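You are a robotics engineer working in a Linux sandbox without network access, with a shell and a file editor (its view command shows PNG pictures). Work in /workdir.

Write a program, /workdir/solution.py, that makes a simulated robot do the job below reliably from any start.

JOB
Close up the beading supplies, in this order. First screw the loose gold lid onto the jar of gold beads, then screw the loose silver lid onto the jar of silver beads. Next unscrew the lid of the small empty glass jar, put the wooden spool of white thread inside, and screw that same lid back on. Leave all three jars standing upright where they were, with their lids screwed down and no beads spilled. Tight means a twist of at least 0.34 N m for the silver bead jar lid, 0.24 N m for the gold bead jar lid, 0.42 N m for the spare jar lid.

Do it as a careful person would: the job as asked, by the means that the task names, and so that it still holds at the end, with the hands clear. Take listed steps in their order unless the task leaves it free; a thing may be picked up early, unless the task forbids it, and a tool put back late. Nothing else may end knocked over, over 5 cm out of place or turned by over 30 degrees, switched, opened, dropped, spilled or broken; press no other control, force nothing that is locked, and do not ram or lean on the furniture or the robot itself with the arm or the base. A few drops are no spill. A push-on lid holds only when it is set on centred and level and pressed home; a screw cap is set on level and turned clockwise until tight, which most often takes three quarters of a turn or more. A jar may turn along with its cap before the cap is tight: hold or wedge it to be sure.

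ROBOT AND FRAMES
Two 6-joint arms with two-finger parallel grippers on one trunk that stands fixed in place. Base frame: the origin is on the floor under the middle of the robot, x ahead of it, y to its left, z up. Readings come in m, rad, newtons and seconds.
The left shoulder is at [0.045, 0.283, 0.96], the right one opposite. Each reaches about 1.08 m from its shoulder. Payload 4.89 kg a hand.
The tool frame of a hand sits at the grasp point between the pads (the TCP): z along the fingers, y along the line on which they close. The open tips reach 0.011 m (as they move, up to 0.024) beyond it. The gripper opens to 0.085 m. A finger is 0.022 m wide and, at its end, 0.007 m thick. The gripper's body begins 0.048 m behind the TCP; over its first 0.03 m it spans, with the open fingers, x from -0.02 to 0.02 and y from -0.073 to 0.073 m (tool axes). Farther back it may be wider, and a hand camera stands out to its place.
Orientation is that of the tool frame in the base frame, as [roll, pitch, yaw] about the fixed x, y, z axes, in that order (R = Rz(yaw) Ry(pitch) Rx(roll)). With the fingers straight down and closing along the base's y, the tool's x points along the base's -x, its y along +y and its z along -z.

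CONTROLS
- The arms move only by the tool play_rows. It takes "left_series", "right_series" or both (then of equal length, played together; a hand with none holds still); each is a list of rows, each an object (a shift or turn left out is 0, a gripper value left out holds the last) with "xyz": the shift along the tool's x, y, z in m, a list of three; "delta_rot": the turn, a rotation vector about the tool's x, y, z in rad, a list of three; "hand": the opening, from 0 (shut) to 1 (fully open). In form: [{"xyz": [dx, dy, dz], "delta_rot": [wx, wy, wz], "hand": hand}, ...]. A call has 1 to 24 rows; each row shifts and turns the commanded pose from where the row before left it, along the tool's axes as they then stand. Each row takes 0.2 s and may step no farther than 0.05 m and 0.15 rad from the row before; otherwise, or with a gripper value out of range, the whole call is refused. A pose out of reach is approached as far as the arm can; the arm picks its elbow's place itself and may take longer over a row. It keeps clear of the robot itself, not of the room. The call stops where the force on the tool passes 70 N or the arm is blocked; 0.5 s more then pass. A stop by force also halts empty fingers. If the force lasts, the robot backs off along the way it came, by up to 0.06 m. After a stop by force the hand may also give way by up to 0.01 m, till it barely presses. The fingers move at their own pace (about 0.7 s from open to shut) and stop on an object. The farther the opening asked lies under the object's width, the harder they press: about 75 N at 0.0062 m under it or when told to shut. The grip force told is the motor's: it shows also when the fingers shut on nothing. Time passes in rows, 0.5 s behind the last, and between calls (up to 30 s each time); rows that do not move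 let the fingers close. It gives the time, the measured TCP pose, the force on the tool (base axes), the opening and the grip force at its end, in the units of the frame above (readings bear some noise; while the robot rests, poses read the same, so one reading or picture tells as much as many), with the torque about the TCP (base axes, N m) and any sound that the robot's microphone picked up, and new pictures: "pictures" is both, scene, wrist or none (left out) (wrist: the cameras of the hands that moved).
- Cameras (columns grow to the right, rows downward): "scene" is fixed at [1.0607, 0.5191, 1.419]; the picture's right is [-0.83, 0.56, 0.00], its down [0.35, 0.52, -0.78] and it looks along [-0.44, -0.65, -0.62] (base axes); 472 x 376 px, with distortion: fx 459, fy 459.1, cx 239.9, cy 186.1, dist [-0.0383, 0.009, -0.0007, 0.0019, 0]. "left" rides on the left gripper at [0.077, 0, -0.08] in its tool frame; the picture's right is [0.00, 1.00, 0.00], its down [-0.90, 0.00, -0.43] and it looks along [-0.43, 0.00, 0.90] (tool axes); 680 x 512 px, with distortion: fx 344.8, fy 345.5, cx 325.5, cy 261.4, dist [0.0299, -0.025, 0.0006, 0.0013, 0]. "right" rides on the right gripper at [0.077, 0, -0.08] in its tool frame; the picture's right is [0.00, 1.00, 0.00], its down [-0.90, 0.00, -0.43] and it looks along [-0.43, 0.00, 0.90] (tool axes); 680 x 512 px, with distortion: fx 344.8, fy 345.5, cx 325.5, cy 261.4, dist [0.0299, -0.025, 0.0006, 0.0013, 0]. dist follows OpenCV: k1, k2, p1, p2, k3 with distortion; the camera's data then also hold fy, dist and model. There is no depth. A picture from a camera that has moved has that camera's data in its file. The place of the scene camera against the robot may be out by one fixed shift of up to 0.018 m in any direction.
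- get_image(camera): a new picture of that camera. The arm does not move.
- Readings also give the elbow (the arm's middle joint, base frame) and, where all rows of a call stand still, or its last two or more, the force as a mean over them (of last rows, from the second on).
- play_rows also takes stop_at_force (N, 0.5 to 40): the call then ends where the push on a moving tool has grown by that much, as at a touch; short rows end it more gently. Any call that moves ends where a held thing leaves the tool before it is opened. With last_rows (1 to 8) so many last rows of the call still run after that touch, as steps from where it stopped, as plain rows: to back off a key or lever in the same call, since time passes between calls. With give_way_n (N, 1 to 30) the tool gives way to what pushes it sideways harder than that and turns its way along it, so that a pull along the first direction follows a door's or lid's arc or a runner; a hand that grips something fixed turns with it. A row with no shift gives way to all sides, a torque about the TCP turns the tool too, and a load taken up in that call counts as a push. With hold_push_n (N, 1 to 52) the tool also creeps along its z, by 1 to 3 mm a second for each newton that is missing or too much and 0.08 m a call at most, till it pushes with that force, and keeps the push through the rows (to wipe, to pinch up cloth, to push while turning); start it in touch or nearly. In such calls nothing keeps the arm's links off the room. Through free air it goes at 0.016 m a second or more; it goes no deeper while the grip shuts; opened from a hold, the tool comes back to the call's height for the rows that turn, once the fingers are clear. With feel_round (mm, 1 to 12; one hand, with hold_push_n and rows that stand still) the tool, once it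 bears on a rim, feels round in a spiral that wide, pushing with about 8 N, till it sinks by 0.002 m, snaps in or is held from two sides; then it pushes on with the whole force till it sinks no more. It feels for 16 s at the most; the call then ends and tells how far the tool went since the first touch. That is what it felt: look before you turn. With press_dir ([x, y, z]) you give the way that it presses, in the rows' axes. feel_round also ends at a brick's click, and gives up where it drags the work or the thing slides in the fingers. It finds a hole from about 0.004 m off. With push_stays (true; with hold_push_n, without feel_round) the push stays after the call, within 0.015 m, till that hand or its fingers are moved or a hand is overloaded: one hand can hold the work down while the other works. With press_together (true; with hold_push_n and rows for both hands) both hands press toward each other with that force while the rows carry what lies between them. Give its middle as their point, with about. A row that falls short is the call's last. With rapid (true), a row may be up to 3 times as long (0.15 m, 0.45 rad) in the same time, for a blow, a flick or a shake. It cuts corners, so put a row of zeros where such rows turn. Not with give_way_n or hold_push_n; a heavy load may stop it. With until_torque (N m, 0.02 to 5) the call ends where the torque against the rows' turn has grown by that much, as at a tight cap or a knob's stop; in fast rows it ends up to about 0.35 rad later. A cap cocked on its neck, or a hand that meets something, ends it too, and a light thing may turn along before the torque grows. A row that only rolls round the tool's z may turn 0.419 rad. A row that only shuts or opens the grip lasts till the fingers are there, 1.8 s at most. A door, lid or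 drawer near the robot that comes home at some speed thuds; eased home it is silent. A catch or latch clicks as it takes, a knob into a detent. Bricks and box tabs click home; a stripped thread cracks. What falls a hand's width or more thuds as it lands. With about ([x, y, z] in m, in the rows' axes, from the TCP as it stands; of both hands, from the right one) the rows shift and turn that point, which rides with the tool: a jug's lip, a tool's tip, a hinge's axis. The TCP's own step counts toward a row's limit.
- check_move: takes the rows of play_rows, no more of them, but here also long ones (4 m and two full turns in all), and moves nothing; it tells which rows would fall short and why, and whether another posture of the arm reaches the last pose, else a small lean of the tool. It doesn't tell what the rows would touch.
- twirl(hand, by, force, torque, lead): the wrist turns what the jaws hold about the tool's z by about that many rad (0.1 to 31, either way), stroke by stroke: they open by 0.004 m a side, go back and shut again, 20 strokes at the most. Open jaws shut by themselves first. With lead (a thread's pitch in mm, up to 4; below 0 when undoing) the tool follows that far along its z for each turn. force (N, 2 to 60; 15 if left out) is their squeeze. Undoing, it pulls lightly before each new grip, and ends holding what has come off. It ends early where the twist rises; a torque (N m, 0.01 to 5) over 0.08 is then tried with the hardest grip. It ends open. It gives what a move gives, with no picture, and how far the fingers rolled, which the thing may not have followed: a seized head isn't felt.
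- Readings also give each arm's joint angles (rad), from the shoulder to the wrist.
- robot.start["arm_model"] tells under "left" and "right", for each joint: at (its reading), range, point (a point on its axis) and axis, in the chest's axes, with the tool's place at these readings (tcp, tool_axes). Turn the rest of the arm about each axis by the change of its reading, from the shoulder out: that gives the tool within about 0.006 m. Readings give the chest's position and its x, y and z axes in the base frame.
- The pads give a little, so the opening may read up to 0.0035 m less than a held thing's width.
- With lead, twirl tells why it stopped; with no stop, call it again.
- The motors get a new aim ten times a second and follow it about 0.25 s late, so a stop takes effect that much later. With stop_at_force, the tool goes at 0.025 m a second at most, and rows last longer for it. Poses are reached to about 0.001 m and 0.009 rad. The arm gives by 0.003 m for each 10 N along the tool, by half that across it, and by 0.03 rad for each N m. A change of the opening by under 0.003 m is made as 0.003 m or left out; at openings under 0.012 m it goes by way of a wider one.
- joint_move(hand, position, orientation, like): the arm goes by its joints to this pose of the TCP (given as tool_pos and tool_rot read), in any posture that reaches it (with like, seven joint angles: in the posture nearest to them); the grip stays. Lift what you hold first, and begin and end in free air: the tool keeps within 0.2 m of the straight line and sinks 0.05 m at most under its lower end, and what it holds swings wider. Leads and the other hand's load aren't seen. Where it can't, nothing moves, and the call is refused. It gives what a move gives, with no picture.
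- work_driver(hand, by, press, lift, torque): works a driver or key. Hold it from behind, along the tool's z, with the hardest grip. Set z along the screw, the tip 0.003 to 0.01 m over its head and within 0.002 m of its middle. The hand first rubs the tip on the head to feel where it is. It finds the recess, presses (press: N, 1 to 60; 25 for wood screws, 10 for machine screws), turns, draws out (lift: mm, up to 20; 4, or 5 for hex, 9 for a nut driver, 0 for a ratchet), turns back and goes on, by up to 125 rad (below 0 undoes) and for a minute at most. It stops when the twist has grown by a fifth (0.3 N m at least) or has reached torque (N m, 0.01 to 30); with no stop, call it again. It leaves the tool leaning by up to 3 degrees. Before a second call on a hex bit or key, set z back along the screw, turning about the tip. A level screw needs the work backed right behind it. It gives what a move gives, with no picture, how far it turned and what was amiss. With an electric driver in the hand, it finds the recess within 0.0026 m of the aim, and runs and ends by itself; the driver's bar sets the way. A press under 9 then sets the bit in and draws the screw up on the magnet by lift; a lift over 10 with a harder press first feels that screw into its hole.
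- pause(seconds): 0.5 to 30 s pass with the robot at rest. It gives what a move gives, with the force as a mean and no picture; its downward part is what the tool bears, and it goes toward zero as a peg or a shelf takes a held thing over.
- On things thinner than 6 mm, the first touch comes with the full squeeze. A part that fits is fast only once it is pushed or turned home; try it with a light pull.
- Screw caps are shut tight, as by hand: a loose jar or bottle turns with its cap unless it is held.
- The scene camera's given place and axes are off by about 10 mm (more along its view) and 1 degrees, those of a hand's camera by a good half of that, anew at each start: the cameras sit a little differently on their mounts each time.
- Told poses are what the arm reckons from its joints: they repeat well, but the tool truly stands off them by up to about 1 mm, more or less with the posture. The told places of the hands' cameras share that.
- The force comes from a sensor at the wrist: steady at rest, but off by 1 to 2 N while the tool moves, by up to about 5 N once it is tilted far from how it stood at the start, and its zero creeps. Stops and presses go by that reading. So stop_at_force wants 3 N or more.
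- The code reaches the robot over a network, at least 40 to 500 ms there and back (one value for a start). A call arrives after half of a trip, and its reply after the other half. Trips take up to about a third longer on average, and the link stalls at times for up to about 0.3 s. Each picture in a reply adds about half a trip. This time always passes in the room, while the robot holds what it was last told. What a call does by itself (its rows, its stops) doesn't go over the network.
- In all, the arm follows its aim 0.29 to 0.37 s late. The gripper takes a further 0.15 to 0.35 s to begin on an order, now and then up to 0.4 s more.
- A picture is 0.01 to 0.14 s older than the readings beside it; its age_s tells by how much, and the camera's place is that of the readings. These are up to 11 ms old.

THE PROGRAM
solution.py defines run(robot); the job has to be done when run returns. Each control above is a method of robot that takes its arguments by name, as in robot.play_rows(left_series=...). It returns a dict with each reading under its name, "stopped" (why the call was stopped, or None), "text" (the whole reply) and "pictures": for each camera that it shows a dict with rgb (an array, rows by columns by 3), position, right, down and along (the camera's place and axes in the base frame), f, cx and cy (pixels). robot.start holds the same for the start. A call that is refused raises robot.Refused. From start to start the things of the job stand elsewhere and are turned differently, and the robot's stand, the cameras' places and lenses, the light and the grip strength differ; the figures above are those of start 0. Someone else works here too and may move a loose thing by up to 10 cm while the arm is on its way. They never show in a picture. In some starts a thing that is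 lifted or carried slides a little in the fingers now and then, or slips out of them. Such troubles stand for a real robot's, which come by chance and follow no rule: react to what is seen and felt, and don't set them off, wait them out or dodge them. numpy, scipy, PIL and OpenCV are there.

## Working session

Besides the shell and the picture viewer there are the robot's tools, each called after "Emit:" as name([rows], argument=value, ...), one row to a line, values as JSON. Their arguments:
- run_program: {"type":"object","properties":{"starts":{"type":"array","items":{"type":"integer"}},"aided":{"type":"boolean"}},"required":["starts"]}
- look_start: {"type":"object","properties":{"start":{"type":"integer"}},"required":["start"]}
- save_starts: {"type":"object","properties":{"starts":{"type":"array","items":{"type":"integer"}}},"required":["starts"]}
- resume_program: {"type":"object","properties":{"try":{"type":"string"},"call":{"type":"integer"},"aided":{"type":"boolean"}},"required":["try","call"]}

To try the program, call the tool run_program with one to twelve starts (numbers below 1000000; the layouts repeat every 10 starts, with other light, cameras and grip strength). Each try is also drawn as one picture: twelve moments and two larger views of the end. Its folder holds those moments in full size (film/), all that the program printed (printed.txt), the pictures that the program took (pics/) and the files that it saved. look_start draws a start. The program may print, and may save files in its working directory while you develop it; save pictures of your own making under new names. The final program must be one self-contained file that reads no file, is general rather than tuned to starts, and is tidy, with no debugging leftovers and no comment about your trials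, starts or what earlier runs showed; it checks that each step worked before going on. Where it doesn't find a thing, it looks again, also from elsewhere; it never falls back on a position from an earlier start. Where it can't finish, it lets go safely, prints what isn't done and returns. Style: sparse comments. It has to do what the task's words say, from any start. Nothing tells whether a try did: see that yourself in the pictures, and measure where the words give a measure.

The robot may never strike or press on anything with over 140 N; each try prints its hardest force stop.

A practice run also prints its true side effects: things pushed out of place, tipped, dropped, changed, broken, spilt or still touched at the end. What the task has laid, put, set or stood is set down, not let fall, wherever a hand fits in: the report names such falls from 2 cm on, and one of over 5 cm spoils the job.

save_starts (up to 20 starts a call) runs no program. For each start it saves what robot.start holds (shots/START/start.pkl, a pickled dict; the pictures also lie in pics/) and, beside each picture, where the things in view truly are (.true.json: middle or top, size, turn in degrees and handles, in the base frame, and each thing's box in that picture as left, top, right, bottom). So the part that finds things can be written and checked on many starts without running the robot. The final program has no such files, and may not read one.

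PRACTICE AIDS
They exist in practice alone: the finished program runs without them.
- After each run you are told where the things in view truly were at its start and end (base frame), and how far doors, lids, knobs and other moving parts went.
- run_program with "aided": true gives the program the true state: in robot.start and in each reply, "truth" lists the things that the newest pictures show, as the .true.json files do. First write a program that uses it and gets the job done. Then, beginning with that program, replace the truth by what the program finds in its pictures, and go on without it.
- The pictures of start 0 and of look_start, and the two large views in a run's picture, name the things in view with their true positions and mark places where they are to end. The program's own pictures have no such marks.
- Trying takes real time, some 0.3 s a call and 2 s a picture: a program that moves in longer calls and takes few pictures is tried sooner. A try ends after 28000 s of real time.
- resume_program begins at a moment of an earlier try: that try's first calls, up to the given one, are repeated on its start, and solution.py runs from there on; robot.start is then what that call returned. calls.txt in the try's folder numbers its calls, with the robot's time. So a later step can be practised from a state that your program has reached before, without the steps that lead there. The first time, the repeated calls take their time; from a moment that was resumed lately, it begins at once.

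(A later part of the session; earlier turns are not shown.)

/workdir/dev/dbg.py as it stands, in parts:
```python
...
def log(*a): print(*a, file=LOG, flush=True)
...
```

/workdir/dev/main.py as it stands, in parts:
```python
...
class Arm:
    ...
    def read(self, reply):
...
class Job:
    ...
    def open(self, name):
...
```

Emit:
run_program(starts=[51,52,53,54,55,56,57,58,59,60], aided=true)

```text
start 51: the program ran to its end; ended at 798 s after 336 calls; force stops 0; side effects: none; picture: runs/011_start51/film.png
truly, at the start (base frame, m): gold bead jar middle [0.858, 0.019, 0.791], turned 137.0 degrees; silver bead jar middle [0.776, -0.171, 0.791], turned -156.0 degrees; spare jar middle [0.8, 0.203, 0.791], turned -90.0 degrees; thread spool middle [0.723, -0.021, 0.771], turned 102.0 degrees; spare jar lid middle [0.8, 0.203, 0.829], turned -90.0 degrees; glue stick middle [0.77, 0.323, 0.798], turned -90.0 degrees
truly, at the end (base frame, m): gold bead jar middle [0.858, 0.019, 0.791], turned 137.0 degrees; silver bead jar middle [0.777, -0.171, 0.791], turned -157.0 degrees; spare jar middle [0.801, 0.204, 0.791], turned -90.0 degrees; thread spool middle [0.801, 0.205, 0.775], turned 96.0 degrees; glue stick middle [0.77, 0.323, 0.798], turned -90.0 degrees; colored pencil middle [0.785, 0.734, 0.753], turned -117.0 degrees
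truly, parts that move: red album page turns from 0 (shut) to 180 (open) degrees: 180.5 at the start, 180.5 to 180.5 on the way, 180.5 at the end; album cover turns from 0 (shut) to 180 (open) degrees: 180.5 at the start, 180.5 to 180.5 on the way, 180.5 at the end; embosser pressure plate turns from 0 (shut) to 105 (open) degrees: -0 at the start, -0 to -0 on the way, -0 at the end; embosser bed slides from 0 (shut) to 188 (open) mm: 0 at the start, 0 to 0 on the way, 0 at the end; embosser crank turns from 0 (shut) to 1800 (open) degrees: 0 at the start, 0 to 0 on the way, 0 at the end; striped album page turns from 0 (shut) to 180 (open) degrees: -0 at the start, -0 to -0 on the way, -0 at the end; olive album page turns from 0 (shut) to 180 (open) degrees: -0 at the start, -0 to -0 on the way, -0 at the end; brown album page turns from 0 (shut) to 180 (open) degrees: -0 at the start, -0 to -0 on the way, -0 at the end
Looking again: the spool is not where it was.
All three jars are closed.

start 52: the program ran to its end; ended at 718 s after 349 calls; force stops 0; side effects: none; picture: runs/011_start52/film.png
truly, at the start (base frame, m): gold bead jar middle [0.701, -0.047, 0.791], turned 55.0 degrees; silver bead jar middle [0.702, -0.493, 0.791], turned 173.0 degrees; spare jar middle [0.8, 0.083, 0.791], turned -90.0 degrees; thread spool middle [0.856, -0.048, 0.771], turned -75.0 degrees; silver bead jar lid middle [0.75, -0.417, 0.757], turned -90.0 degrees; gold bead jar lid middle [0.75, -0.217, 0.757], turned -90.0 degrees
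truly, at the end (base frame, m): gold bead jar middle [0.7, -0.048, 0.791], turned 54.0 degrees; silver bead jar middle [0.704, -0.494, 0.791], turned 169.0 degrees; spare jar middle [0.798, 0.079, 0.791], turned -90.0 degrees; thread spool middle [0.801, 0.08, 0.775], turned -87.0 degrees; silver bead jar lid middle [0.704, -0.494, 0.829], turned 30.0 degrees; colored pencil middle [0.785, 0.684, 0.753], turned -117.0 degrees; colored pencil middle [0.798, 0.75, 0.753], turned -103.0 degrees
truly, parts that move: red album page turns from 0 (shut) to 180 (open) degrees: 180.5 at the start, 180.5 to 180.5 on the way, 180.5 at the end; album cover turns from 0 (shut) to 180 (open) degrees: 180.5 at the start, 180.5 to 180.5 on the way, 180.5 at the end; striped album page turns from 0 (shut) to 180 (open) degrees: -0 at the start, -0 to -0 on the way, -0 at the end; olive album page turns from 0 (shut) to 180 (open) degrees: -0 at the start, -0 to -0 on the way, -0 at the end; brown album page turns from 0 (shut) to 180 (open) degrees: -0 at the start, -0 to -0 on the way, -0 at the end; embosser crank turns from 0 (shut) to 1800 (open) degrees: 0 at the start, 0 to 0 on the way, 0 at the end; top drawer pedestal drawer slides from 0 (shut) to 455 (open) mm: 0 at the start, 0 to 0 on the way, 0 at the end; embosser bed slides from 0 (shut) to 188 (open) mm: 0 at the start, 0 to 0 on the way, 0 at the end
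All three jars are closed.

start 53: the program ran to its end; ended at 816 s after 365 calls; force stops 0; side effects: none; picture: runs/011_start53/film.png
truly, at the start (base frame, m): gold bead jar middle [0.828, -0.037, 0.791], turned 16.0 degrees; silver bead jar middle [0.749, 0.09, 0.791], turned 50.0 degrees; spare jar middle [0.8, 0.289, 0.791], turned -90.0 degrees; thread spool middle [0.854, 0.38, 0.771], turned 40.0 degrees; glue stick middle [0.77, 0.409, 0.798], turned -90.0 degrees; silver bead jar lid middle [0.75, -0.211, 0.757], turned -90.0 degrees; spare jar lid middle [0.8, 0.289, 0.829], turned -90.0 degrees; gold bead jar lid middle [0.75, -0.011, 0.757], turned -90.0 degrees
truly, at the end (base frame, m): gold bead jar middle [0.829, -0.039, 0.791], turned 13.0 degrees; silver bead jar middle [0.748, 0.088, 0.791], turned 48.0 degrees; spare jar middle [0.801, 0.29, 0.791], turned -93.0 degrees; thread spool middle [0.8, 0.287, 0.775], turned 44.0 degrees; glue stick middle [0.77, 0.409, 0.798], turned -90.0 degrees; spare jar lid middle [0.801, 0.29, 0.829], turned -81.0 degrees
truly, parts that move: red album page turns from 0 (shut) to 180 (open) degrees: 180.5 at the start, 180.5 to 180.5 on the way, 180.5 at the end; album cover turns from 0 (shut) to 180 (open) degrees: 180.5 at the start, 180.5 to 180.5 on the way, 180.5 at the end; embosser crank turns from 0 (shut) to 1800 (open) degrees: 0 at the start, 0 to 0 on the way, 0 at the end; embosser pressure plate turns from 0 (shut) to 105 (open) degrees: -0 at the start, -0 to -0 on the way, -0 at the end; embosser bed slides from 0 (shut) to 188 (open) mm: 0 at the start, 0 to 0 on the way, 0 at the end; striped album page turns from 0 (shut) to 180 (open) degrees: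 -0 at the start, -0 to -0 on the way, -0 at the end; olive album page turns from 0 (shut) to 180 (open) degrees: -0 at the start, -0 to -0 on the way, -0 at the end; brown album page turns from 0 (shut) to 180 (open) degrees: -0 at the start, -0 to -0 on the way, -0 at the end
Looking again: the gold lid does not catch the thread.
All three jars are closed.

start 54: the program ran to its end; ended at 637 s after 287 calls; force stops 0; side effects: none; picture: runs/011_start54/film.png
truly, at the start (base frame, m): gold bead jar middle [0.859, 0.104, 0.791], turned -5.0 degrees; silver bead jar middle [0.845, -0.114, 0.791], turned 12.0 degrees; spare jar middle [0.8, 0.208, 0.791], turned -90.0 degrees; thread spool middle [0.897, 0.265, 0.771], turned -28.0 degrees; spare jar lid middle [0.8, 0.208, 0.829], turned -90.0 degrees; glue stick middle [0.77, 0.328, 0.798], turned -90.0 degrees; silver bead jar lid middle [0.75, -0.292, 0.757], turned -90.0 degrees; gold bead jar lid middle [0.75, -0.092, 0.757], turned -90.0 degrees
truly, at the end (base frame, m): gold bead jar middle [0.859, 0.104, 0.791], turned -6.0 degrees; silver bead jar middle [0.845, -0.114, 0.791], turned 11.0 degrees; spare jar middle [0.799, 0.21, 0.791], turned -93.0 degrees; thread spool middle [0.797, 0.211, 0.775], turned -29.0 degrees; glue stick middle [0.77, 0.328, 0.798], turned -90.0 degrees; spare jar lid middle [0.799, 0.21, 0.829], turned -73.0 degrees
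truly, parts that move: red album page turns from 0 (shut) to 180 (open) degrees: 180.5 at the start, 180.5 to 180.5 on the way, 180.5 at the end; album cover turns from 0 (shut) to 180 (open) degrees: 180.5 at the start, 180.5 to 180.5 on the way, 180.5 at the end; embosser crank turns from 0 (shut) to 1800 (open) degrees: 0 at the start, 0 to 0 on the way, 0 at the end; embosser pressure plate turns from 0 (shut) to 105 (open) degrees: -0 at the start, -0 to -0 on the way, -0 at the end; embosser bed slides from 0 (shut) to 188 (open) mm: 0 at the start, 0 to 0 on the way, 0 at the end; embosser roller turns from 0 (shut) to 360 (open) degrees: 0 at the start, 0 to 0 on the way, 0 at the end; striped album page turns from 0 (shut) to 180 (open) degrees: -0 at the start, -0 to -0 on the way, -0 at the end; olive album page turns from 0 (shut) to 180 (open) degrees: -0 at the start, -0 to -0 on the way, -0 at the end
All three jars are closed.

start 55: the program ran to its end; ended at 774 s after 315 calls; force stops 0; side effects: none; picture: runs/011_start55/film.png
truly, at the start (base frame, m): gold bead jar middle [0.734, 0.088, 0.791], turned 44.0 degrees; silver bead jar middle [0.793, -0.358, 0.791], turned 147.0 degrees; spare jar middle [0.8, 0.283, 0.791], turned -90.0 degrees; thread spool middle [0.859, 0.361, 0.771], turned 89.0 degrees; spare jar lid middle [0.8, 0.283, 0.829], turned -90.0 degrees; glue stick middle [0.77, 0.403, 0.798], turned -90.0 degrees; silver bead jar lid middle [0.75, -0.217, 0.757], turned -90.0 degrees; gold bead jar lid middle [0.75, -0.017, 0.757], turned -90.0 degrees
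truly, at the end (base frame, m): gold bead jar middle [0.735, 0.087, 0.791], turned 46.0 degrees; silver bead jar middle [0.793, -0.357, 0.791], turned 143.0 degrees; spare jar middle [0.8, 0.285, 0.791], turned -94.0 degrees; thread spool middle [0.803, 0.279, 0.775], turned 99.0 degrees; glue stick middle [0.77, 0.403, 0.798], turned -90.0 degrees; silver bead jar lid middle [0.793, -0.357, 0.829], turned 126.0 degrees; spare jar lid middle [0.8, 0.285, 0.829], turned 100.0 degrees; colored pencil middle [0.785, 0.734, 0.753], turned -117.0 degrees
truly, parts that move: red album page turns from 0 (shut) to 180 (open) degrees: 180.5 at the start, 180.5 to 180.5 on the way, 180.5 at the end; album cover turns from 0 (shut) to 180 (open) degrees: 180.5 at the start, 180.5 to 180.5 on the way, 180.5 at the end; embosser crank turns from 0 (shut) to 1800 (open) degrees: 0 at the start, 0 to 0 on the way, 0 at the end; embosser pressure plate turns from 0 (shut) to 105 (open) degrees: -0 at the start, -0 to -0 on the way, -0 at the end; embosser bed slides from 0 (shut) to 188 (open) mm: 0 at the start, 0 to 0 on the way, 0 at the end; striped album page turns from 0 (shut) to 180 (open) degrees: -0 at the start, -0 to -0 on the way, -0 at the end; olive album page turns from 0 (shut) to 180 (open) degrees: -0 at the start, -0 to -0 on the way, -0 at the end; brown album page turns from 0 (shut) to 180 (open) degrees: -0 at the start, -0 to -0 on the way, -0 at the end
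All three jars are closed.

start 56: the program ran to its end; ended at 720 s after 334 calls; force stops 0; side effects: none; picture: runs/011_start56/film.png
truly, at the start (base frame, m): gold bead jar middle [0.891, -0.199, 0.791], turned 161.0 degrees; silver bead jar middle [0.857, -0.4, 0.791], turned -14.0 degrees; spare jar middle [0.8, 0.018, 0.791], turned -90.0 degrees; thread spool middle [0.747, -0.095, 0.771], turned 125.0 degrees; silver bead jar lid middle [0.75, -0.482, 0.757], turned -90.0 degrees; gold bead jar lid middle [0.75, -0.282, 0.757], turned -90.0 degrees
truly, at the end (base frame, m): gold bead jar middle [0.892, -0.2, 0.791], turned 161.0 degrees; silver bead jar middle [0.858, -0.401, 0.791], turned -14.0 degrees; spare jar middle [0.8, 0.014, 0.791], turned -89.0 degrees; thread spool middle [0.802, 0.016, 0.775], turned 94.0 degrees; silver bead jar lid middle [0.858, -0.401, 0.829], turned 21.0 degrees; colored pencil middle [0.785, 0.684, 0.753], turned -117.0 degrees; colored pencil middle [0.798, 0.751, 0.753], turned -103.0 degrees
truly, parts that move: red album page turns from 0 (shut) to 180 (open) degrees: 180.5 at the start, 180.5 to 180.5 on the way, 180.5 at the end; album cover turns from 0 (shut) to 180 (open) degrees: 180.5 at the start, 180.5 to 180.5 on the way, 180.5 at the end; striped album page turns from 0 (shut) to 180 (open) degrees: -0 at the start, -0 to -0 on the way, -0 at the end; olive album page turns from 0 (shut) to 180 (open) degrees: -0 at the start, -0 to -0 on the way, -0 at the end; brown album page turns from 0 (shut) to 180 (open) degrees: -0 at the start, -0 to -0 on the way, -0 at the end; embosser pressure plate turns from 0 (shut) to 105 (open) degrees: -0 at the start, -0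 to -0 on the way, -0 at the end; embosser bed slides from 0 (shut) to 188 (open) mm: 0 at the start, 0 to 0 on the way, 0 at the end; embosser crank turns from 0 (shut) to 1800 (open) degrees: 0 at the start, 0 to 0 on the way, 0 at the end
All three jars are closed.

start 57: the program ran to its end; ended at 736 s after 298 calls; force stops 0; side effects: none; picture: runs/011_start57/film.png
truly, at the start (base frame, m): gold bead jar middle [0.837, -0.115, 0.791], turned 42.0 degrees; silver bead jar middle [0.714, 0.076, 0.791], turned -165.0 degrees; spare jar middle [0.719, 0.25, 0.791], turned -90.0 degrees; thread spool middle [0.781, 0.22, 0.771], turned -120.0 degrees; spare jar lid middle [0.719, 0.25, 0.829], turned -90.0 degrees; gold bead jar lid middle [0.669, -0.05, 0.757], turned -90.0 degrees; silver bead jar lid middle [0.669, -0.25, 0.757], turned -90.0 degrees; glue stick middle [0.689, 0.37, 0.798], turned -90.0 degrees
truly, at the end (base frame, m): gold bead jar middle [0.839, -0.114, 0.791], turned 44.0 degrees; silver bead jar middle [0.714, 0.075, 0.791], turned -165.0 degrees; spare jar middle [0.72, 0.25, 0.791], turned -94.0 degrees; thread spool middle [0.724, 0.254, 0.775], turned -112.0 degrees; glue stick middle [0.689, 0.37, 0.798], turned -90.0 degrees; spare jar lid middle [0.72, 0.25, 0.829], turned -62.0 degrees; colored pencil middle [0.735, 0.734, 0.753], turned -117.0 degrees; colored pencil middle [0.748, 0.801, 0.753], turned -103.0 degrees
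truly, parts that move: hole punch lever turns from 0 (shut) to 22 (open) degrees: -0 at the start, -0 to -0 on the way, -0 at the end; red album page turns from 0 (shut) to 180 (open) degrees: 180.5 at the start, 180.5 to 180.5 on the way, 180.5 at the end; album cover turns from 0 (shut) to 180 (open) degrees: 180.5 at the start, 180.5 to 180.5 on the way, 180.5 at the end; striped album page turns from 0 (shut) to 180 (open) degrees: -0 at the start, -0 to -0 on the way, -0 at the end; olive album page turns from 0 (shut) to 180 (open) degrees: -0 at the start, -0 to -0 on the way, -0 at the end; embosser pressure plate turns from 0 (shut) to 105 (open) degrees: -0 at the start, -0 to -0 on the way, -0 at the end; embosser bed slides from 0 (shut) to 188 (open) mm: 0 at the start, 0 to 0 on the way, 0 at the end; embosser crank turns from 0 (shut) to 1800 (open) degrees: 0 at the start, 0 to 0 on the way, 0 at the end
All three jars are closed.

start 58: the program ran to its end; ended at 803 s after 381 calls; force stops 0; side effects: none; picture: runs/011_start58/film.png
truly, at the start (base frame, m): gold bead jar middle [0.883, -0.01, 0.791], turned 131.0 degrees; silver bead jar middle [0.774, -0.02, 0.791], turned 162.0 degrees; spare jar middle [0.8, 0.183, 0.791], turned -90.0 degrees; thread spool middle [0.696, 0.274, 0.771], turned -154.0 degrees; glue stick middle [0.77, 0.303, 0.798], turned -90.0 degrees; spare jar lid middle [0.8, 0.183, 0.829], turned -90.0 degrees; silver bead jar lid middle [0.75, -0.317, 0.757], turned -90.0 degrees; gold bead jar lid middle [0.75, -0.117, 0.757], turned -90.0 degrees
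truly, at the end (base frame, m): gold bead jar middle [0.884, -0.01, 0.791], turned 131.0 degrees; silver bead jar middle [0.774, -0.021, 0.791], turned 161.0 degrees; spare jar middle [0.801, 0.186, 0.791], turned -89.0 degrees; thread spool middle [0.799, 0.186, 0.775], turned -153.0 degrees; glue stick middle [0.77, 0.303, 0.798], turned -90.0 degrees
truly, parts that move: red album page turns from 0 (shut) to 180 (open) degrees: 180.5 at the start, 180.5 to 180.5 on the way, 180.5 at the end; album cover turns from 0 (shut) to 180 (open) degrees: 180.5 at the start, 180.5 to 180.5 on the way, 180.5 at the end; embosser crank turns from 0 (shut) to 1800 (open) degrees: 0 at the start, 0 to 0 on the way, 0 at the end; embosser pressure plate turns from 0 (shut) to 105 (open) degrees: -0 at the start, -0 to -0 on the way, -0 at the end; embosser bed slides from 0 (shut) to 188 (open) mm: 0 at the start, 0 to 0 on the way, 0 at the end; striped album page turns from 0 (shut) to 180 (open) degrees: -0 at the start, -0 to -0 on the way, -0 at the end; olive album page turns from 0 (shut) to 180 (open) degrees: -0 at the start, -0 to -0 on the way, -0 at the end; brown album page turns from 0 (shut) to 180 (open) degrees: -0 at the start, -0 to -0 on the way, -0 at the end
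Looking again: the gold lid did not meet its jar.
Looking again: the jar of silver beads seems to have been moved.
All three jars are closed.

start 59: the program ran to its end; ended at 766 s after 346 calls; force stops 0; side effects: none; picture: runs/011_start59/film.png
truly, at the start (base frame, m): gold bead jar middle [0.672, -0.086, 0.791], turned -32.0 degrees; silver bead jar middle [0.833, -0.122, 0.791], turned -20.0 degrees; spare jar middle [0.75, 0.306, 0.791], turned -90.0 degrees; thread spool middle [0.682, 0.102, 0.771], turned 138.0 degrees; spare jar lid middle [0.75, 0.306, 0.829], turned -90.0 degrees; silver bead jar lid middle [0.7, -0.194, 0.757], turned -90.0 degrees
truly, at the end (base frame, m): gold bead jar middle [0.672, -0.086, 0.791], turned -32.0 degrees; silver bead jar middle [0.83, -0.124, 0.791], turned -24.0 degrees; spare jar middle [0.749, 0.303, 0.791], turned -83.0 degrees; thread spool middle [0.749, 0.301, 0.775], turned 138.0 degrees; glue stick middle [0.72, 0.426, 0.798], turned -90.0 degrees; spare jar lid middle [0.749, 0.303, 0.829], turned -33.0 degrees; colored pencil middle [0.735, 0.684, 0.753], turned -117.0 degrees; colored pencil middle [0.748, 0.751, 0.753], turned -103.0 degrees; colored pencil middle [0.756, 0.794, 0.753], turned -97.0 degrees
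truly, parts that move: hole punch lever turns from 0 (shut) to 22 (open) degrees: -0 at the start, -0 to -0 on the way, -0 at the end; red album page turns from 0 (shut) to 180 (open) degrees: 180.5 at the start, 180.5 to 180.5 on the way, 180.5 at the end; album cover turns from 0 (shut) to 180 (open) degrees: 180.5 at the start, 180.5 to 180.5 on the way, 180.5 at the end; striped album page turns from 0 (shut) to 180 (open) degrees: -0 at the start, -0 to -0 on the way, -0 at the end; olive album page turns from 0 (shut) to 180 (open) degrees: -0 at the start, -0 to -0 on the way, -0 at the end; embosser crank turns from 0 (shut) to 1800 (open) degrees: 0 at the start, 0 to 0 on the way, 0 at the end; embosser pressure plate turns from 0 (shut) to 105 (open) degrees: -0 at the start, -0 to -0 on the way, -0 at the end; embosser bed slides from 0 (shut) to 188 (open) mm: 0 at the start, 0 to 0 on the way, 0 at the end
Looking again: the silver lid does not catch the thread.
All three jars are closed.

start 60: the program ran to its end; ended at 741 s after 333 calls; force stops 0; side effects: none; picture: runs/011_start60/film.png
truly, at the start (base frame, m): gold bead jar middle [0.706, -0.158, 0.791], turned 86.0 degrees; silver bead jar middle [0.887, -0.289, 0.791], turned -68.0 degrees; spare jar middle [0.8, 0.218, 0.791], turned -90.0 degrees; thread spool middle [0.72, 0.099, 0.771], turned 18.0 degrees; silver bead jar lid middle [0.75, -0.282, 0.757], turned -90.0 degrees; spare jar lid middle [0.8, 0.218, 0.829], turned -90.0 degrees; glue stick middle [0.77, 0.338, 0.798], turned -90.0 degrees; gold bead jar lid middle [0.75, -0.082, 0.757], turned -90.0 degrees
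truly, at the end (base frame, m): gold bead jar middle [0.705, -0.16, 0.791], turned 85.0 degrees; silver bead jar middle [0.887, -0.289, 0.791], turned -70.0 degrees; spare jar middle [0.802, 0.217, 0.791], turned -87.0 degrees; thread spool middle [0.8, 0.217, 0.775], turned 22.0 degrees; glue stick middle [0.77, 0.338, 0.798], turned -90.0 degrees; colored pencil middle [0.785, 0.734, 0.753], turned -117.0 degrees; spare jar lid middle [0.802, 0.217, 0.829], turned 57.0 degrees; gold bead jar lid middle [0.705, -0.16, 0.829], turned 5.0 degrees
truly, parts that move: red album page turns from 0 (shut) to 180 (open) degrees: 180.5 at the start, 180.5 to 180.5 on the way, 180.5 at the end; album cover turns from 0 (shut) to 180 (open) degrees: 180.5 at the start, 180.5 to 180.5 on the way, 180.5 at the end; embosser crank turns from 0 (shut) to 1800 (open) degrees: 0 at the start, 0 to 0 on the way, 0 at the end; embosser pressure plate turns from 0 (shut) to 105 (open) degrees: -0 at the start, -0 to -0 on the way, -0 at the end; embosser bed slides from 0 (shut) to 188 (open) mm: 0 at the start, 0 to 0 on the way, 0 at the end; striped album page turns from 0 (shut) to 180 (open) degrees: -0 at the start, -0 to -0 on the way, -0 at the end; olive album page turns from 0 (shut) to 180 (open) degrees: -0 at the start, -0 to -0 on the way, -0 at the end; brown album page turns from 0 (shut) to 180 (open) degrees: -0 at the start, -0 to -0 on the way, -0 at the end
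All three jars are closed.
```

```bash
cd /workdir/runs; cat > ../dev/sm.py <<'E'
import sys,glob,re
for d in sorted(glob.glob('/workdir/runs/'+sys.argv[1]+'*')):
    L=open(d+'/log.txt').read().split('\n'); out=[]
    for i,l in enumerate(L):
        if l.startswith('   turned'):
            m=re.search(r'Mz=(\S+)',L[i-1]); out.append(f"turn {float(l.split()[1]):.1f} Mz {m.group(1)}")
        if '[10, 4]' in l: out.append('feel')
        if l.startswith('   holds'): out.append(l.strip())
        if l.startswith('!') and not L[i-1].startswith('!'): out.append(l[:70])
    print(d.split('/')[-1],'|'.join(out),L[-2][:200].replace('real','r')[:12], re.findall(r'real (\d+).*cpu (\d+).*rss (\d+)',L[-2]))
E
python3 ../dev/sm.py 011; grep -n -B42 "^!start_thread" 011_start53/log.txt | cut -c1-200
```

```text
011_start51 feel|turn 4.3 Mz 0.4|feel|turn 4.3 Mz 0.59|!sight the spool is not where it was|holds True|turn 4.3 Mz 0.76 calls 336 ti [('1484', '65', '284352')]
011_start52 turn 4.3 Mz 0.41|turn 4.3 Mz 0.61|holds True|turn 4.6 Mz 0.71 calls 349 ti [('1357', '45', '284340')]
011_start53 feel|!start_thread the gold lid does not catch the thread|turn 4.4 Mz 0.41|turn 4.3 Mz 0.57|holds True|turn 4.3 Mz 0.71 calls 365 ti [('1545', '57', '283356')]
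011_start54 turn 4.3 Mz 0.4|feel|turn 4.3 Mz 0.59|holds True|turn 4.3 Mz 0.69 calls 287 ti [('1240', '55', '284256')]
011_start55 turn 4.3 Mz 0.38|feel|turn 4.4 Mz 0.57|holds True|turn 4.3 Mz 0.77 calls 315 ti [('1454', '45', '284076')]
011_start56 feel|turn 4.4 Mz 0.43|feel|turn 4.3 Mz 0.59|holds True|turn 4.3 Mz 0.75 calls 334 ti [('1383', '52', '297252')]
011_start57 feel|turn 4.3 Mz 0.41|turn 4.3 Mz 0.6|holds True|feel|turn 4.3 Mz 0.74 calls 298 ti [('1393', '44', '284248')]
011_start58 !start_thread the gold lid did not meet its jar|!sight the jar of silver beads seems to have been moved|turn 4.3 Mz 0.42|feel|turn 4.3 Mz 0.57|holds True|turn 4.3 Mz 0.76 calls 381 ti [('1516', '49', '284436')]
011_start59 turn 4.4 Mz 0.44|feel|!start_thread the silver lid does not catch the thread|feel|turn 4.3 Mz 0.57|holds True|turn 4.3 Mz 0.71 calls 346 ti [('1473', '46', '284212')]
011_start60 feel|turn 4.3 Mz 0.42|feel|turn 8.2 Mz 0.61|holds True|feel|turn 4.2 Mz 0.75 calls 333 ti [('1462', '50', '276612')]
94-   [ 0.8269 -0.0362] [('gold bead jar', ([0.828, -0.037, 0.791], 16.0, 0))]
95-   #68 170s/330 l play7 [7] p=[ 0.7888 -0.0283  0.7942] yaw=2.94 F=[5.2, 2.9, -2.9] Mz=-0.54 w=0.0725  
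96-   #69 172s/332 l play3 [7] p=[ 0.8175 -0.0342  0.7944] yaw=2.94 F=[4.2, 3.0, -3.3] Mz=-0.54 w=0.0725  
97-   #70 174s/333 l play1 [] p=[ 0.8175 -0.0341  0.7946] yaw=2.94 F=[3.9, 3.3, -2.7] Mz=-0.57 w=0.0536  
98-   #71 177s/338 r play12 [] p=[ 0.7379 -0.1198  0.8906] yaw=1.60 F=[-0.5, -0.8, 0.3] Mz=-0.01 w=0.0643  
99-   #72 181s/341 r play13 [] p=[ 0.8273 -0.0363  0.8921] yaw=-3.03 F=[-0.4, -0.8, -0.1] Mz=-0.01 w=0.0643  
100-   #73 182s/343 r play2 [7] p=[ 0.8275 -0.0363  0.8769] yaw=-3.02 F=[-0.5, -0.5, 0.6] Mz=0.02 w=0.0643  
101->sight ['right', 'jar of gold beads']
102-   #74 image 24 right
103-   [ 0.8279 -0.0382] [('gold bead jar', ([0.828, -0.038, 0.792], 15.0, 0))]
104->take ['right', 'gold lid', '']
105-   #75 184s/347 r play1 [] p=[ 0.8275 -0.0365  0.8912] yaw=-3.02 F=[-0.5, 0.3, -0.3] Mz=-0.03 w=0.0643  
106-   #76 187s/353 r play13 [] p=[ 0.7388 -0.1198  0.893 ] yaw=1.60 F=[-0.1, -0.6, -0.2] Mz=0.01 w=0.0643  
107->sight ['right', 'gold lid']
108-   #77 image 25 right
109-   [ 0.7378 -0.1204] [('gold bead jar lid', ([0.738, -0.12, 0.757], -90.0, 0))]
110-   #78 192s/361 r play10 [7] p=[ 0.7366 -0.1201  0.8008] yaw=1.60 F=[0.1, 0.1, 0.5] Mz=0.01 w=0.0643  
111->sight ['right', 'gold lid']
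112-   #79 image 26 right
113-   [ 0.7378 -0.1197] [('gold bead jar lid', ([0.738, -0.12, 0.757], -90.0, 0))]
114-   #80 195s/366 r play3 [7] p=[ 0.738  -0.1192  0.7752] yaw=1.59 F=[-0.2, -0.3, 0.2] Mz=0.0 w=0.0643  
115-   #81 197s/369 r play1 [] p=[ 0.738  -0.1192  0.7753] yaw=1.59 F=[-0.2, -0.3, 0.2] Mz=0.0 w=0.0451  
116->start_thread ['right', 'jar of gold beads', 'gold lid', '', '']
117-   #82 199s/371 r play5 [] p=[ 0.7376 -0.1194  0.8946] yaw=1.59 F=[0.3, 0.1, -0.7] Mz=-0.02 w=0.0451  
118-   #83 202s/377 r play13 [] p=[ 0.827  -0.0378  0.8943] yaw=-3.02 F=[-0.9, -0.8, -0.4] Mz=0.0 w=0.0451  
119-   #84 204s/380 r play3 [7] p=[ 0.828  -0.0383  0.8685] yaw=-3.02 F=[-0.6, -0.4, 0.4] Mz=0.0 w=0.0451  
120-   #85 206s/385 r play13 [3.5] p=[ 0.8283 -0.0381  0.8581] yaw=-3.03 F=[0.0, -0.5, 0.8] Mz=0.0 w=0.0451 stopped in row 9 (right hand): FORCE; the  
121-   #86 212s/397 r play6 [10, 4] p=[ 0.8278 -0.0382  0.8507] yaw=-3.03 F=[0.1, -0.7, 0.7] Mz=-0.01 w=0.0451 stopped in row 6 (right hand): it sank and bears again, or is held from two sides; the co
122-   #87 215s/404 r play13 [6, 0.14] p=[ 0.8282 -0.0375  0.8505] yaw=2.24 F=[-0.3, 0.7, 5.6] Mz=0.03 w=0.0451  
123-   #88 217s/408 r play7 [9] p=[ 0.8279 -0.038   0.8606] yaw=2.24 F=[0.0, -0.4, 0.0] Mz=-0.03 w=0.0451  
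124-   #89 218s/410 r play2 [] p=[ 0.828  -0.0379  0.8948] yaw=2.24 F=[-0.8, -0.2, -1.1] Mz=-0.02 w=0.0451  
125-   #90 221s/415 r play8 [] p=[ 0.8274 -0.0387  0.895 ] yaw=-3.03 F=[-0.1, -0.8, -0.5] Mz=-0.01 w=0.0451  
126-   #91 223s/419 r play3 [7] p=[ 0.8274 -0.0386  0.8682] yaw=-3.02 F=[0.0, -0.3, 0.2] Mz=0.02 w=0.0451  
127-   #92 226s/424 r play13 [3.5] p=[ 0.8277 -0.0383  0.8508] yaw=-3.02 F=[0.0, -0.3, 1.2] Mz=0.01 w=0.0451 stopped in row 13 (right hand): FORCE; the 
128-   #93 229s/431 r play13 [6, 0.14] p=[ 0.828  -0.0376  0.8507] yaw=2.24 F=[0.5, 1.7, 5.3] Mz=0.01 w=0.0451  
129-   #94 231s/435 r play7 [9] p=[ 0.8274 -0.0377  0.8604] yaw=2.24 F=[-0.2, -0.5, -0.7] Mz=-0.02 w=0.0451  
130-   #95 232s/437 r play2 [] p=[ 0.8271 -0.038   0.895 ] yaw=2.24 F=[-0.7, -0.8, -0.6] Mz=-0.03 w=0.0451  
131-   #96 235s/441 r play8 [] p=[ 0.8272 -0.0382  0.8948] yaw=-3.03 F=[-0.3, -0.6, -0.1] Mz=-0.01 w=0.0451  
132-   #97 237s/444 r play3 [7] p=[ 0.8281 -0.0385  0.8697] yaw=-3.02 F=[0.0, -0.5, 0.9] Mz=0.0 w=0.0451  
133-   #98 240s/449 r play13 [3.5] p=[ 0.8279 -0.0385  0.8508] yaw=-3.02 F=[-0.3, 0.1, 1.0] Mz=0.0 w=0.0451 stopped in row 12 (right hand): FORCE; the 
134-   #99 243s/458 r play13 [6, 0.14] p=[ 0.8284 -0.0376  0.8506] yaw=2.24 F=[0.0, 1.6, 7.4] Mz=0.02 w=0.0451  
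135-   #100 245s/463 r play7 [9] p=[ 0.8279 -0.0382  0.8598] yaw=2.24 F=[0.3, -0.5, -0.2] Mz=-0.03 w=0.0451  
136:!start_thread the gold lid does not catch the thread
```

```bash
cd /workdir/runs; cat > ../dev/st.py <<'E'
import sys,glob,re
# one line per start_thread: touch z, feel z, stroke z / sweep, pull z, next stroke's z
for d in sorted(glob.glob('/workdir/runs/'+sys.argv[1]+'*')):
    L=open(d+'/log.txt').read().split('\n'); on=False
    for i,l in enumerate(L):
        if l.startswith('>start_thread'): on=True; out=[d[-2:],l.split("'")[5][:6],l.split("'")[1][0]]; y0=0
        elif on and l.startswith(('>tighten','!start')): on=False; print(*out,l[:40] if l[0]=='!' else '')
        elif on:
            m=re.search(r'\[([\d., ]*)\] p=\[\s*(\S+)\s+(\S+)\s+([\d.]+)\s*\] yaw=(\S+)',l)
            if not m: continue
            o,z,y=m.group(1),float(m.group(4))*1000,float(m.group(5))
            if o=='3.5': out.append(f'| touch {z:.1f}'+('' if 'FORCE' in l else ' NONE')); y0=y
            if o=='10, 4': out.append(f'feel {z:.1f}')
            if o=='6, 0.14': out.append(f'stroke {(y0-y)%6.283:.2f} {z:.1f}')
            if o=='9': out.append('FAST' if 'FORCE' in l else 'loose')
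E
python3 ../dev/st.py 011; grep -A30 "^!start_thread" 011_start53/log.txt | grep -v image | head -8| cut -c1-200
```

```text
51 gold l r | touch 857.2 feel 847.9 stroke 1.40 847.1 FAST 
51 silver r | touch 857.0 feel 848.7 stroke 1.05 848.1 FAST 
51 s lid" l | touch 849.1 stroke 1.39 848.1 FAST 
52 gold l r | touch 849.6 stroke 1.39 848.8 FAST 
52 silver r | touch 850.2 stroke 1.40 849.3 FAST 
52 s lid" l | touch 850.7 stroke 0.68 849.7 FAST 
53 gold l r | touch 858.1 feel 850.7 stroke 1.01 850.5 loose | touch 850.8 stroke 1.02 850.7 loose | touch 850.8 stroke 1.02 850.6 loose !start_thread the gold lid does not catc
53 gold l r | touch 849.3 stroke 0.92 848.6 FAST 
53 silver r | touch 849.3 stroke 1.39 848.5 FAST 
53 s lid" l | touch 849.2 stroke 1.20 848.1 FAST 
54 gold l l | touch 848.5 stroke 1.40 847.6 FAST 
54 silver r | touch 857.3 feel 849.0 stroke 1.40 848.0 FAST 
54 s lid" l | touch 849.2 stroke 1.31 848.3 FAST 
55 gold l r | touch 848.5 stroke 1.40 847.6 FAST 
55 silver r | touch 857.1 feel 848.5 stroke 0.88 848.0 FAST 
55 s lid" l | touch 848.8 stroke 1.21 847.7 FAST 
56 gold l r | touch 857.7 feel 849.3 stroke 1.26 848.7 FAST 
56 silver r | touch 858.2 feel 849.6 stroke 1.40 848.7 FAST 
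56 s lid" r | touch 849.1 stroke 0.99 848.5 FAST 
57 gold l r | touch 856.9 feel 848.8 stroke 1.21 848.2 FAST 
57 silver r | touch 848.6 stroke 1.40 847.9 FAST 
57 s lid" l | touch 857.4 feel 848.6 stroke 1.26 847.8 FAST 
58 gold l r | touch 843.4 NONE !start_thread the gold lid did not meet 
58 gold l r | touch 848.9 stroke 1.16 848.5 FAST 
58 silver r | touch 857.1 feel 848.7 stroke 1.39 847.6 FAST 
58 s lid" l | touch 849.3 stroke 1.38 848.6 FAST 
59 gold l l | touch 849.8 stroke 1.39 849.1 FAST 
59 silver r | touch 859.0 feel 851.6 stroke 1.40 851.6 loose | touch 851.5 stroke 1.40 851.3 loose | touch 851.3 stroke 1.40 851.2 loose !start_thread the silver lid does not ca
59 silver r | touch 858.3 feel 850.0 stroke 1.40 848.9 FAST 
59 s lid" l | touch 850.0 stroke 1.40 849.1 FAST 
60 gold l l | touch 857.2 feel 848.9 stroke 1.40 847.8 FAST 
60 silver r | touch 857.1 feel 848.6 stroke 1.40 847.8 FAST 
60 s lid" l | touch 857.1 feel 848.8 stroke 1.41 847.9 FAST 
!start_thread the gold lid does not catch the thread
!close the gold lid does not catch the thread
>withdraw []
   #101 246s/465 r play2 [] p=[ 0.8283 -0.038   0.8945] yaw=2.24 F=[0.3, -0.3, -0.4] Mz=-0.02 w=0.0451  
   #102 248s/469 r play5 [] p=[ 0.7374 -0.1202  0.8954] yaw=1.59 F=[-0.1, 0.3, -0.5] Mz=0.0 w=0.0451  
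   #103 254s/481 r play24 [3.5] p=[ 0.7375 -0.1201  0.8474] yaw=1.60 F=[-0.5, -0.4, 0.6] Mz=0.01 w=0.0451  
   #104 260s/494 r play24 [3.5] p=[ 0.7378 -0.12    0.7995] yaw=1.60 F=[-0.4, -1.1, 0.4] Mz=0.0 w=0.0451  
   #105 263s/501 r play16 [3.5] p=[ 0.7378 -0.1198  0.7766] yaw=1.60 F=[-0.1, -0.1, 0.6] Mz=0.01 w=0.0451 stopped in row 14 (right hand): FORCE; the 
```

```bash
cd /workdir/runs; grep -B24 -A12 "^!start_thread" 011_start58/log.txt | cut -c1-190; grep -B6 "^!sight" 011_start58/log.txt | cut -c1-190; grep -A1 "^>locate" 011_start58/log.txt | grep gold; echo; grep -B4 "^!sight" 011_start51/log.txt | cut -c1-190; grep -A1 "^>locate" 011_start51/log.txt | grep gold
```

```text
   #73 163s/338 l play1 [] p=[0.7668 0.0826 0.7937] yaw=2.94 F=[0.4, 0.3, -1.0] Mz=-0.12 w=0.0533  
   #74 167s/346 r play15 [] p=[ 0.7482 -0.1182  0.8889] yaw=2.00 F=[-0.4, -0.4, 0.3] Mz=0.01 w=0.0644  
   #75 170s/352 r play11 [] p=[0.7766 0.0812 0.8922] yaw=-2.88 F=[0.2, -0.4, 0.3] Mz=0.0 w=0.0644  
   #76 171s/354 r play2 [7] p=[0.7762 0.0805 0.8759] yaw=-2.88 F=[0.1, -0.1, 0.8] Mz=0.01 w=0.0644  
>sight ['right', 'jar of gold beads']
   #77 image 24 right
   [0.7779 0.0801] [('gold bead jar', ([0.778, 0.08, 0.792], 132.0, 0))]
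>take ['right', 'gold lid', '']
   #78 173s/360 r play1 [] p=[0.776  0.0798 0.8914] yaw=-2.88 F=[-0.1, 0.1, -0.3] Mz=-0.01 w=0.0644  
   #79 176s/366 r play11 [] p=[ 0.7495 -0.1181  0.8916] yaw=2.00 F=[0.1, -0.2, 0.2] Mz=0.0 w=0.0644  
>sight ['right', 'gold lid']
   #80 image 25 right
   [ 0.7489 -0.1178] [('gold bead jar lid', ([0.75, -0.117, 0.757], -90.0, 0))]
   #81 181s/378 r play10 [7] p=[ 0.7489 -0.1179  0.8009] yaw=2.00 F=[-0.4, -0.4, 0.8] Mz=-0.01 w=0.0644  
>sight ['right', 'gold lid']
   #82 image 26 right
   [ 0.7494 -0.1176] [('gold bead jar lid', ([0.75, -0.117, 0.757], -90.0, 0))]
   #83 183s/383 r play3 [7] p=[ 0.7492 -0.1175  0.7742] yaw=2.00 F=[-0.7, -0.7, 0.6] Mz=0.02 w=0.0644  
   #84 186s/387 r play1 [] p=[ 0.7492 -0.1175  0.7742] yaw=2.00 F=[-0.6, -0.5, 0.8] Mz=0.02 w=0.0448  
>start_thread ['right', 'jar of gold beads', 'gold lid', '', '']
   #85 187s/392 r play5 [] p=[ 0.7487 -0.1177  0.895 ] yaw=2.00 F=[0.2, -0.2, -0.4] Mz=0.0 w=0.0448  
   #86 190s/400 r play11 [] p=[0.7787 0.0797 0.8948] yaw=-2.88 F=[0.2, -0.7, 0.4] Mz=-0.01 w=0.0448  
   #87 192s/403 r play3 [7] p=[0.7778 0.0803 0.8685] yaw=-2.88 F=[0.1, -0.7, 1.0] Mz=0.0 w=0.0448  
   #88 195s/410 r play13 [3.5] p=[0.7779 0.0801 0.8434] yaw=-2.88 F=[0.0, -0.3, 0.7] Mz=0.0 w=0.0448  
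!start_thread the gold lid did not meet its jar
!close the gold lid did not meet its jar
>withdraw []
   #89 197s/413 r play3 [] p=[0.7781 0.0801 0.8946] yaw=-2.87 F=[0.0, -0.1, 0.0] Mz=-0.01 w=0.0448  
   #90 200s/420 r play11 [] p=[ 0.7486 -0.1173  0.8936] yaw=1.99 F=[0.0, -0.4, 0.1] Mz=0.0 w=0.0448  
   #91 205s/428 r play24 [3.5] p=[ 0.7486 -0.1172  0.846 ] yaw=2.00 F=[-0.2, -0.5, 0.4] Mz=0.01 w=0.0448  
   #92 211s/437 r play24 [3.5] p=[ 0.7485 -0.1171  0.798 ] yaw=2.00 F=[-0.2, -0.4, 0.6] Mz=0.01 w=0.0448  
   #93 215s/444 r play15 [3.5] p=[ 0.7483 -0.117   0.7719] yaw=2.00 F=[0.2, -0.4, 1.1] Mz=0.01 w=0.0448 stopped in row 15 (right hand): FORCE; the 
   #94 216s/446 r play1 [] p=[ 0.7483 -0.1169  0.7719] yaw=2.00 F=[0.1, -0.3, 0.7] Mz=0.01 w=0.0607  
   #95 218s/448 r play5 [] p=[ 0.7479 -0.1167  0.8914] yaw=2.00 F=[0.0, -0.4, -0.2] Mz=0.0 w=0.0607  
   #96 222s/454 r play15 [] p=[ 0.5596 -0.5192  1.0502] yaw=-0.00 F=[0.0, 0.1, -0.1] Mz=0.0 w=0.0607  
   #97 223s/455 l play1 [] p=[0.7667 0.0825 0.7939] yaw=2.94 F=[0.8, 0.9, -1.1] Mz=-0.17 w=0.0696  
   #98 225s/457 l play3 [] p=[0.7385 0.0885 0.7942] yaw=2.94 F=[1.1, 0.2, -1.5] Mz=-0.08 w=0.0696  
>hold ['jar of gold beads', '', '']
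   #120 258s/493 l join0 [] p=[0.6402 0.4201 1.0499] yaw=2.65 F=[1.0, 0.6, -1.1] Mz=-0.17 w=0.0851  
>take ['left', 'jar of gold beads', '']
   #121 262s/496 l play10 [] p=[0.7391 0.0879 0.8979] yaw=2.94 F=[0.3, 0.6, -0.9] Mz=-0.11 w=0.0725  
>sight ['left', 'jar of gold beads']
   #122 image 35 left
!sight the jar of silver beads seems to have been moved
   {'jar of gold beads': [0.8826, -0.0107], 'jar of silver beads': [0.7739, -0.0191], 'spare jar': [0.7996, 0.1797], 'spool': [0.6988, 0.2668], 'gold lid': [0.7491, -0.1155], 'silver lid': [0.748, -0.3138], 'glue stick': [0.7708, 0.2963]} 0.75
   {'jar of gold beads': [0.8831, -0.0111], 'jar of silver beads': [0.773, -0.0209], 'spare jar': [0.8001, 0.1817], 'spool': [0.6965, 0.2728], 'gold lid': [0.7486, -0.1185], 'silver lid': [0.7485, -0.3178], 'glue stick': [0.7702, 0.3019]} 0.7496999999999999
   {'jar of gold beads': [0.7788, 0.0794], 'jar of silver beads': [0.7735, -0.0213], 'spare jar': [0.8001, 0.1825], 'spool': [0.6962, 0.2728], 'gold lid': [0.7471, -0.1182], 'silver lid': [0.7483, -0.3179], 'glue stick': [0.7702, 0.3022]} 0.7496999999999999
   {'jar of gold beads': [0.7785, 0.0792], 'jar of silver beads': [0.7734, -0.0207], 'spare jar': [0.7999, 0.182], 'spool': [0.6965, 0.2728], 'gold lid': [0.7468, -0.1169], 'silver lid': [0.7486, -0.3178], 'glue stick': [0.7704, 0.302]} 0.7496999999999999

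   [ 0.7229 -0.0206] [('thread spool', ([0.723, -0.021, 0.771], 102.0, 0))]
   #242 588s/1113 l play7 [7] p=[ 0.7228 -0.0199  0.8292] yaw=0.00 F=[0.9, 0.3, -0.4] Mz=0.03 w=0.0461  
>sight ['left', 'spool']
   #243 image 38 left
!sight the spool is not where it was
   {'jar of gold beads': [0.8515, 0.0181], 'jar of silver beads': [0.7707, -0.1706], 'spare jar': [0.7983, 0.2025], 'spool': [0.7214, -0.0194], 'gold lid': [0.744, -0.0966], 'silver lid': [0.7422, -0.2958], 'glue stick': [0.772, 0.3229]} 0.75
   {'jar of gold beads': [0.8585, 0.0189], 'jar of silver beads': [0.7756, -0.1709], 'spare jar': [0.8002, 0.2028], 'spool': [0.7236, -0.0204], 'gold lid': [0.7492, -0.0967], 'silver lid': [0.7486, -0.2968], 'glue stick': [0.7701, 0.3236]} 0.75
   {'jar of gold beads': [0.8584, 0.0187], 'jar of silver beads': [0.776, -0.1706], 'spare jar': [0.7996, 0.2042], 'spool': [0.7163, -0.0781], 'glue stick': [0.77, 0.3233], "spare jar's lid": [0.8464, 0.3597]} 0.75
```

```bash
cd /workdir/runs; grep -B42 "turned 8" 011_start60/log.txt | grep -v "play1 \[\]"| cut -c1-190
```

```text
   #145 346s/694 r play18 [6, 0.14] p=[ 0.8722 -0.1833  0.8478] yaw=1.54 F=[8.7, 4.1, 7.7] Mz=0.05 w=0.0451  
   #146 348s/697 r play7 [9] p=[ 0.8722 -0.1835  0.8479] yaw=1.54 F=[0.2, 1.3, 0.2] Mz=-0.01 w=0.0451 stopped in row 4 (right hand): FORCE; the  
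>tighten ['right', 'jar of silver beads', '', '']
   #149 353s/707 r play11 [7] p=[ 0.8767 -0.1812  0.8456] yaw=2.94 F=[0.0, -0.3, 0.6] Mz=0.01 w=0.0552  
   #151 360s/725 r play18 [6, 0.14] p=[ 0.8754 -0.1838  0.8456] yaw=1.54 F=[-4.9, -6.7, 4.4] Mz=0.03 w=0.0449  
   #153 365s/734 r play11 [7] p=[ 0.877  -0.1778  0.8431] yaw=2.94 F=[-2.7, -4.0, 1.0] Mz=-0.04 w=0.0547  
   #154 366s/736 r play1 [7] p=[ 0.8767 -0.1805  0.846 ] yaw=2.94 F=[0.2, -0.2, 0.6] Mz=-0.01 w=0.0547  
   #156 373s/755 r play18 [6, 0.14] p=[ 0.8756 -0.1835  0.8465] yaw=1.55 F=[-3.7, -7.9, 5.7] Mz=0.06 w=0.0451  
   #158 379s/767 r play11 [7] p=[ 0.8775 -0.1773  0.8434] yaw=2.94 F=[-3.4, -4.7, 0.3] Mz=-0.04 w=0.0552  
   #159 380s/769 r play1 [7] p=[ 0.877  -0.1802  0.8463] yaw=2.94 F=[0.1, -0.5, 0.3] Mz=-0.01 w=0.0547  
   #161 387s/790 r play18 [6, 0.14] p=[ 0.8759 -0.1836  0.8468] yaw=1.55 F=[-5.1, -9.1, 5.5] Mz=0.07 w=0.0449  
   #163 392s/801 r play11 [7] p=[ 0.8774 -0.1772  0.8435] yaw=2.94 F=[-2.9, -4.0, 1.9] Mz=-0.04 w=0.0559  
   #164 393s/803 r play1 [7] p=[ 0.8766 -0.18    0.846 ] yaw=2.95 F=[-0.4, -0.4, 0.0] Mz=0.0 w=0.0557  
   #166 400s/822 r play18 [6, 0.14] p=[ 0.8756 -0.1833  0.8466] yaw=1.54 F=[-6.1, -9.0, 7.2] Mz=0.03 w=0.0451  
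   #168 405s/834 r play11 [7] p=[ 0.877  -0.1772  0.8436] yaw=2.94 F=[-1.7, -3.2, 0.6] Mz=-0.07 w=0.0559  
   #169 406s/836 r play1 [7] p=[ 0.8776 -0.1796  0.8463] yaw=2.94 F=[0.6, -1.7, 0.1] Mz=-0.03 w=0.0557  
   #171 412s/853 r play18 [6, 0.14] p=[ 0.8765 -0.1838  0.8474] yaw=1.81 F=[0.4, -1.4, 1.3] Mz=-0.13 w=0.0451 stopped in row 16 (right hand): the torque grew by the amount asked 
   #172 414s/856 r play3 [] p=[ 0.8762 -0.1837  0.8473] yaw=1.78 F=[-1.0, -0.1, 0.5] Mz=0.16 w=0.0451  
   #173 415s/859 r play3 [] p=[ 0.8761 -0.1837  0.8473] yaw=1.74 F=[-0.6, -1.2, 0.1] Mz=0.21 w=0.0451  
   #174 416s/862 r play3 [] p=[ 0.8763 -0.1833  0.8473] yaw=1.70 F=[-1.1, -1.4, 0.0] Mz=0.27 w=0.0451  
   #175 418s/865 r play3 [] p=[ 0.876  -0.1835  0.8472] yaw=1.67 F=[-1.6, -1.2, 1.9] Mz=0.33 w=0.0451  
   #176 419s/868 r play3 [] p=[ 0.876  -0.1837  0.8474] yaw=1.63 F=[-2.3, -0.5, -0.3] Mz=0.4 w=0.0451  
   #177 420s/871 r play3 [] p=[ 0.8757 -0.1836  0.8474] yaw=1.59 F=[-2.6, 0.4, 1.6] Mz=0.44 w=0.0451  
   #178 422s/874 r play3 [] p=[ 0.8758 -0.1833  0.8474] yaw=1.55 F=[-3.6, -1.7, -0.2] Mz=0.49 w=0.0451  
   #180 426s/882 r play11 [7] p=[ 0.8756 -0.1814  0.8462] yaw=2.94 F=[0.9, 0.2, 0.1] Mz=-0.01 w=0.0547  
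   #182 428s/889 r play18 [6, 0.14] p=[ 0.8756 -0.181   0.8468] yaw=2.92 F=[1.0, 0.3, 0.8] Mz=-0.5 w=0.0451 stopped in row 2 (right hand): the torque grew by the amount asked 
   #183 429s/892 r play3 [] p=[ 0.8755 -0.1807  0.8468] yaw=2.90 F=[0.4, -0.1, 1.0] Mz=-0.03 w=0.0451  
   #184 431s/895 r play3 [] p=[ 0.875  -0.1806  0.8467] yaw=2.87 F=[-0.3, -0.1, 0.3] Mz=0.56 w=0.0451  
   #185 432s/898 r play3 [] p=[ 0.8748 -0.1808  0.8469] yaw=2.84 F=[0.2, 0.0, 0.1] Mz=0.61 w=0.0451  
   turned 8.152958072096572
```

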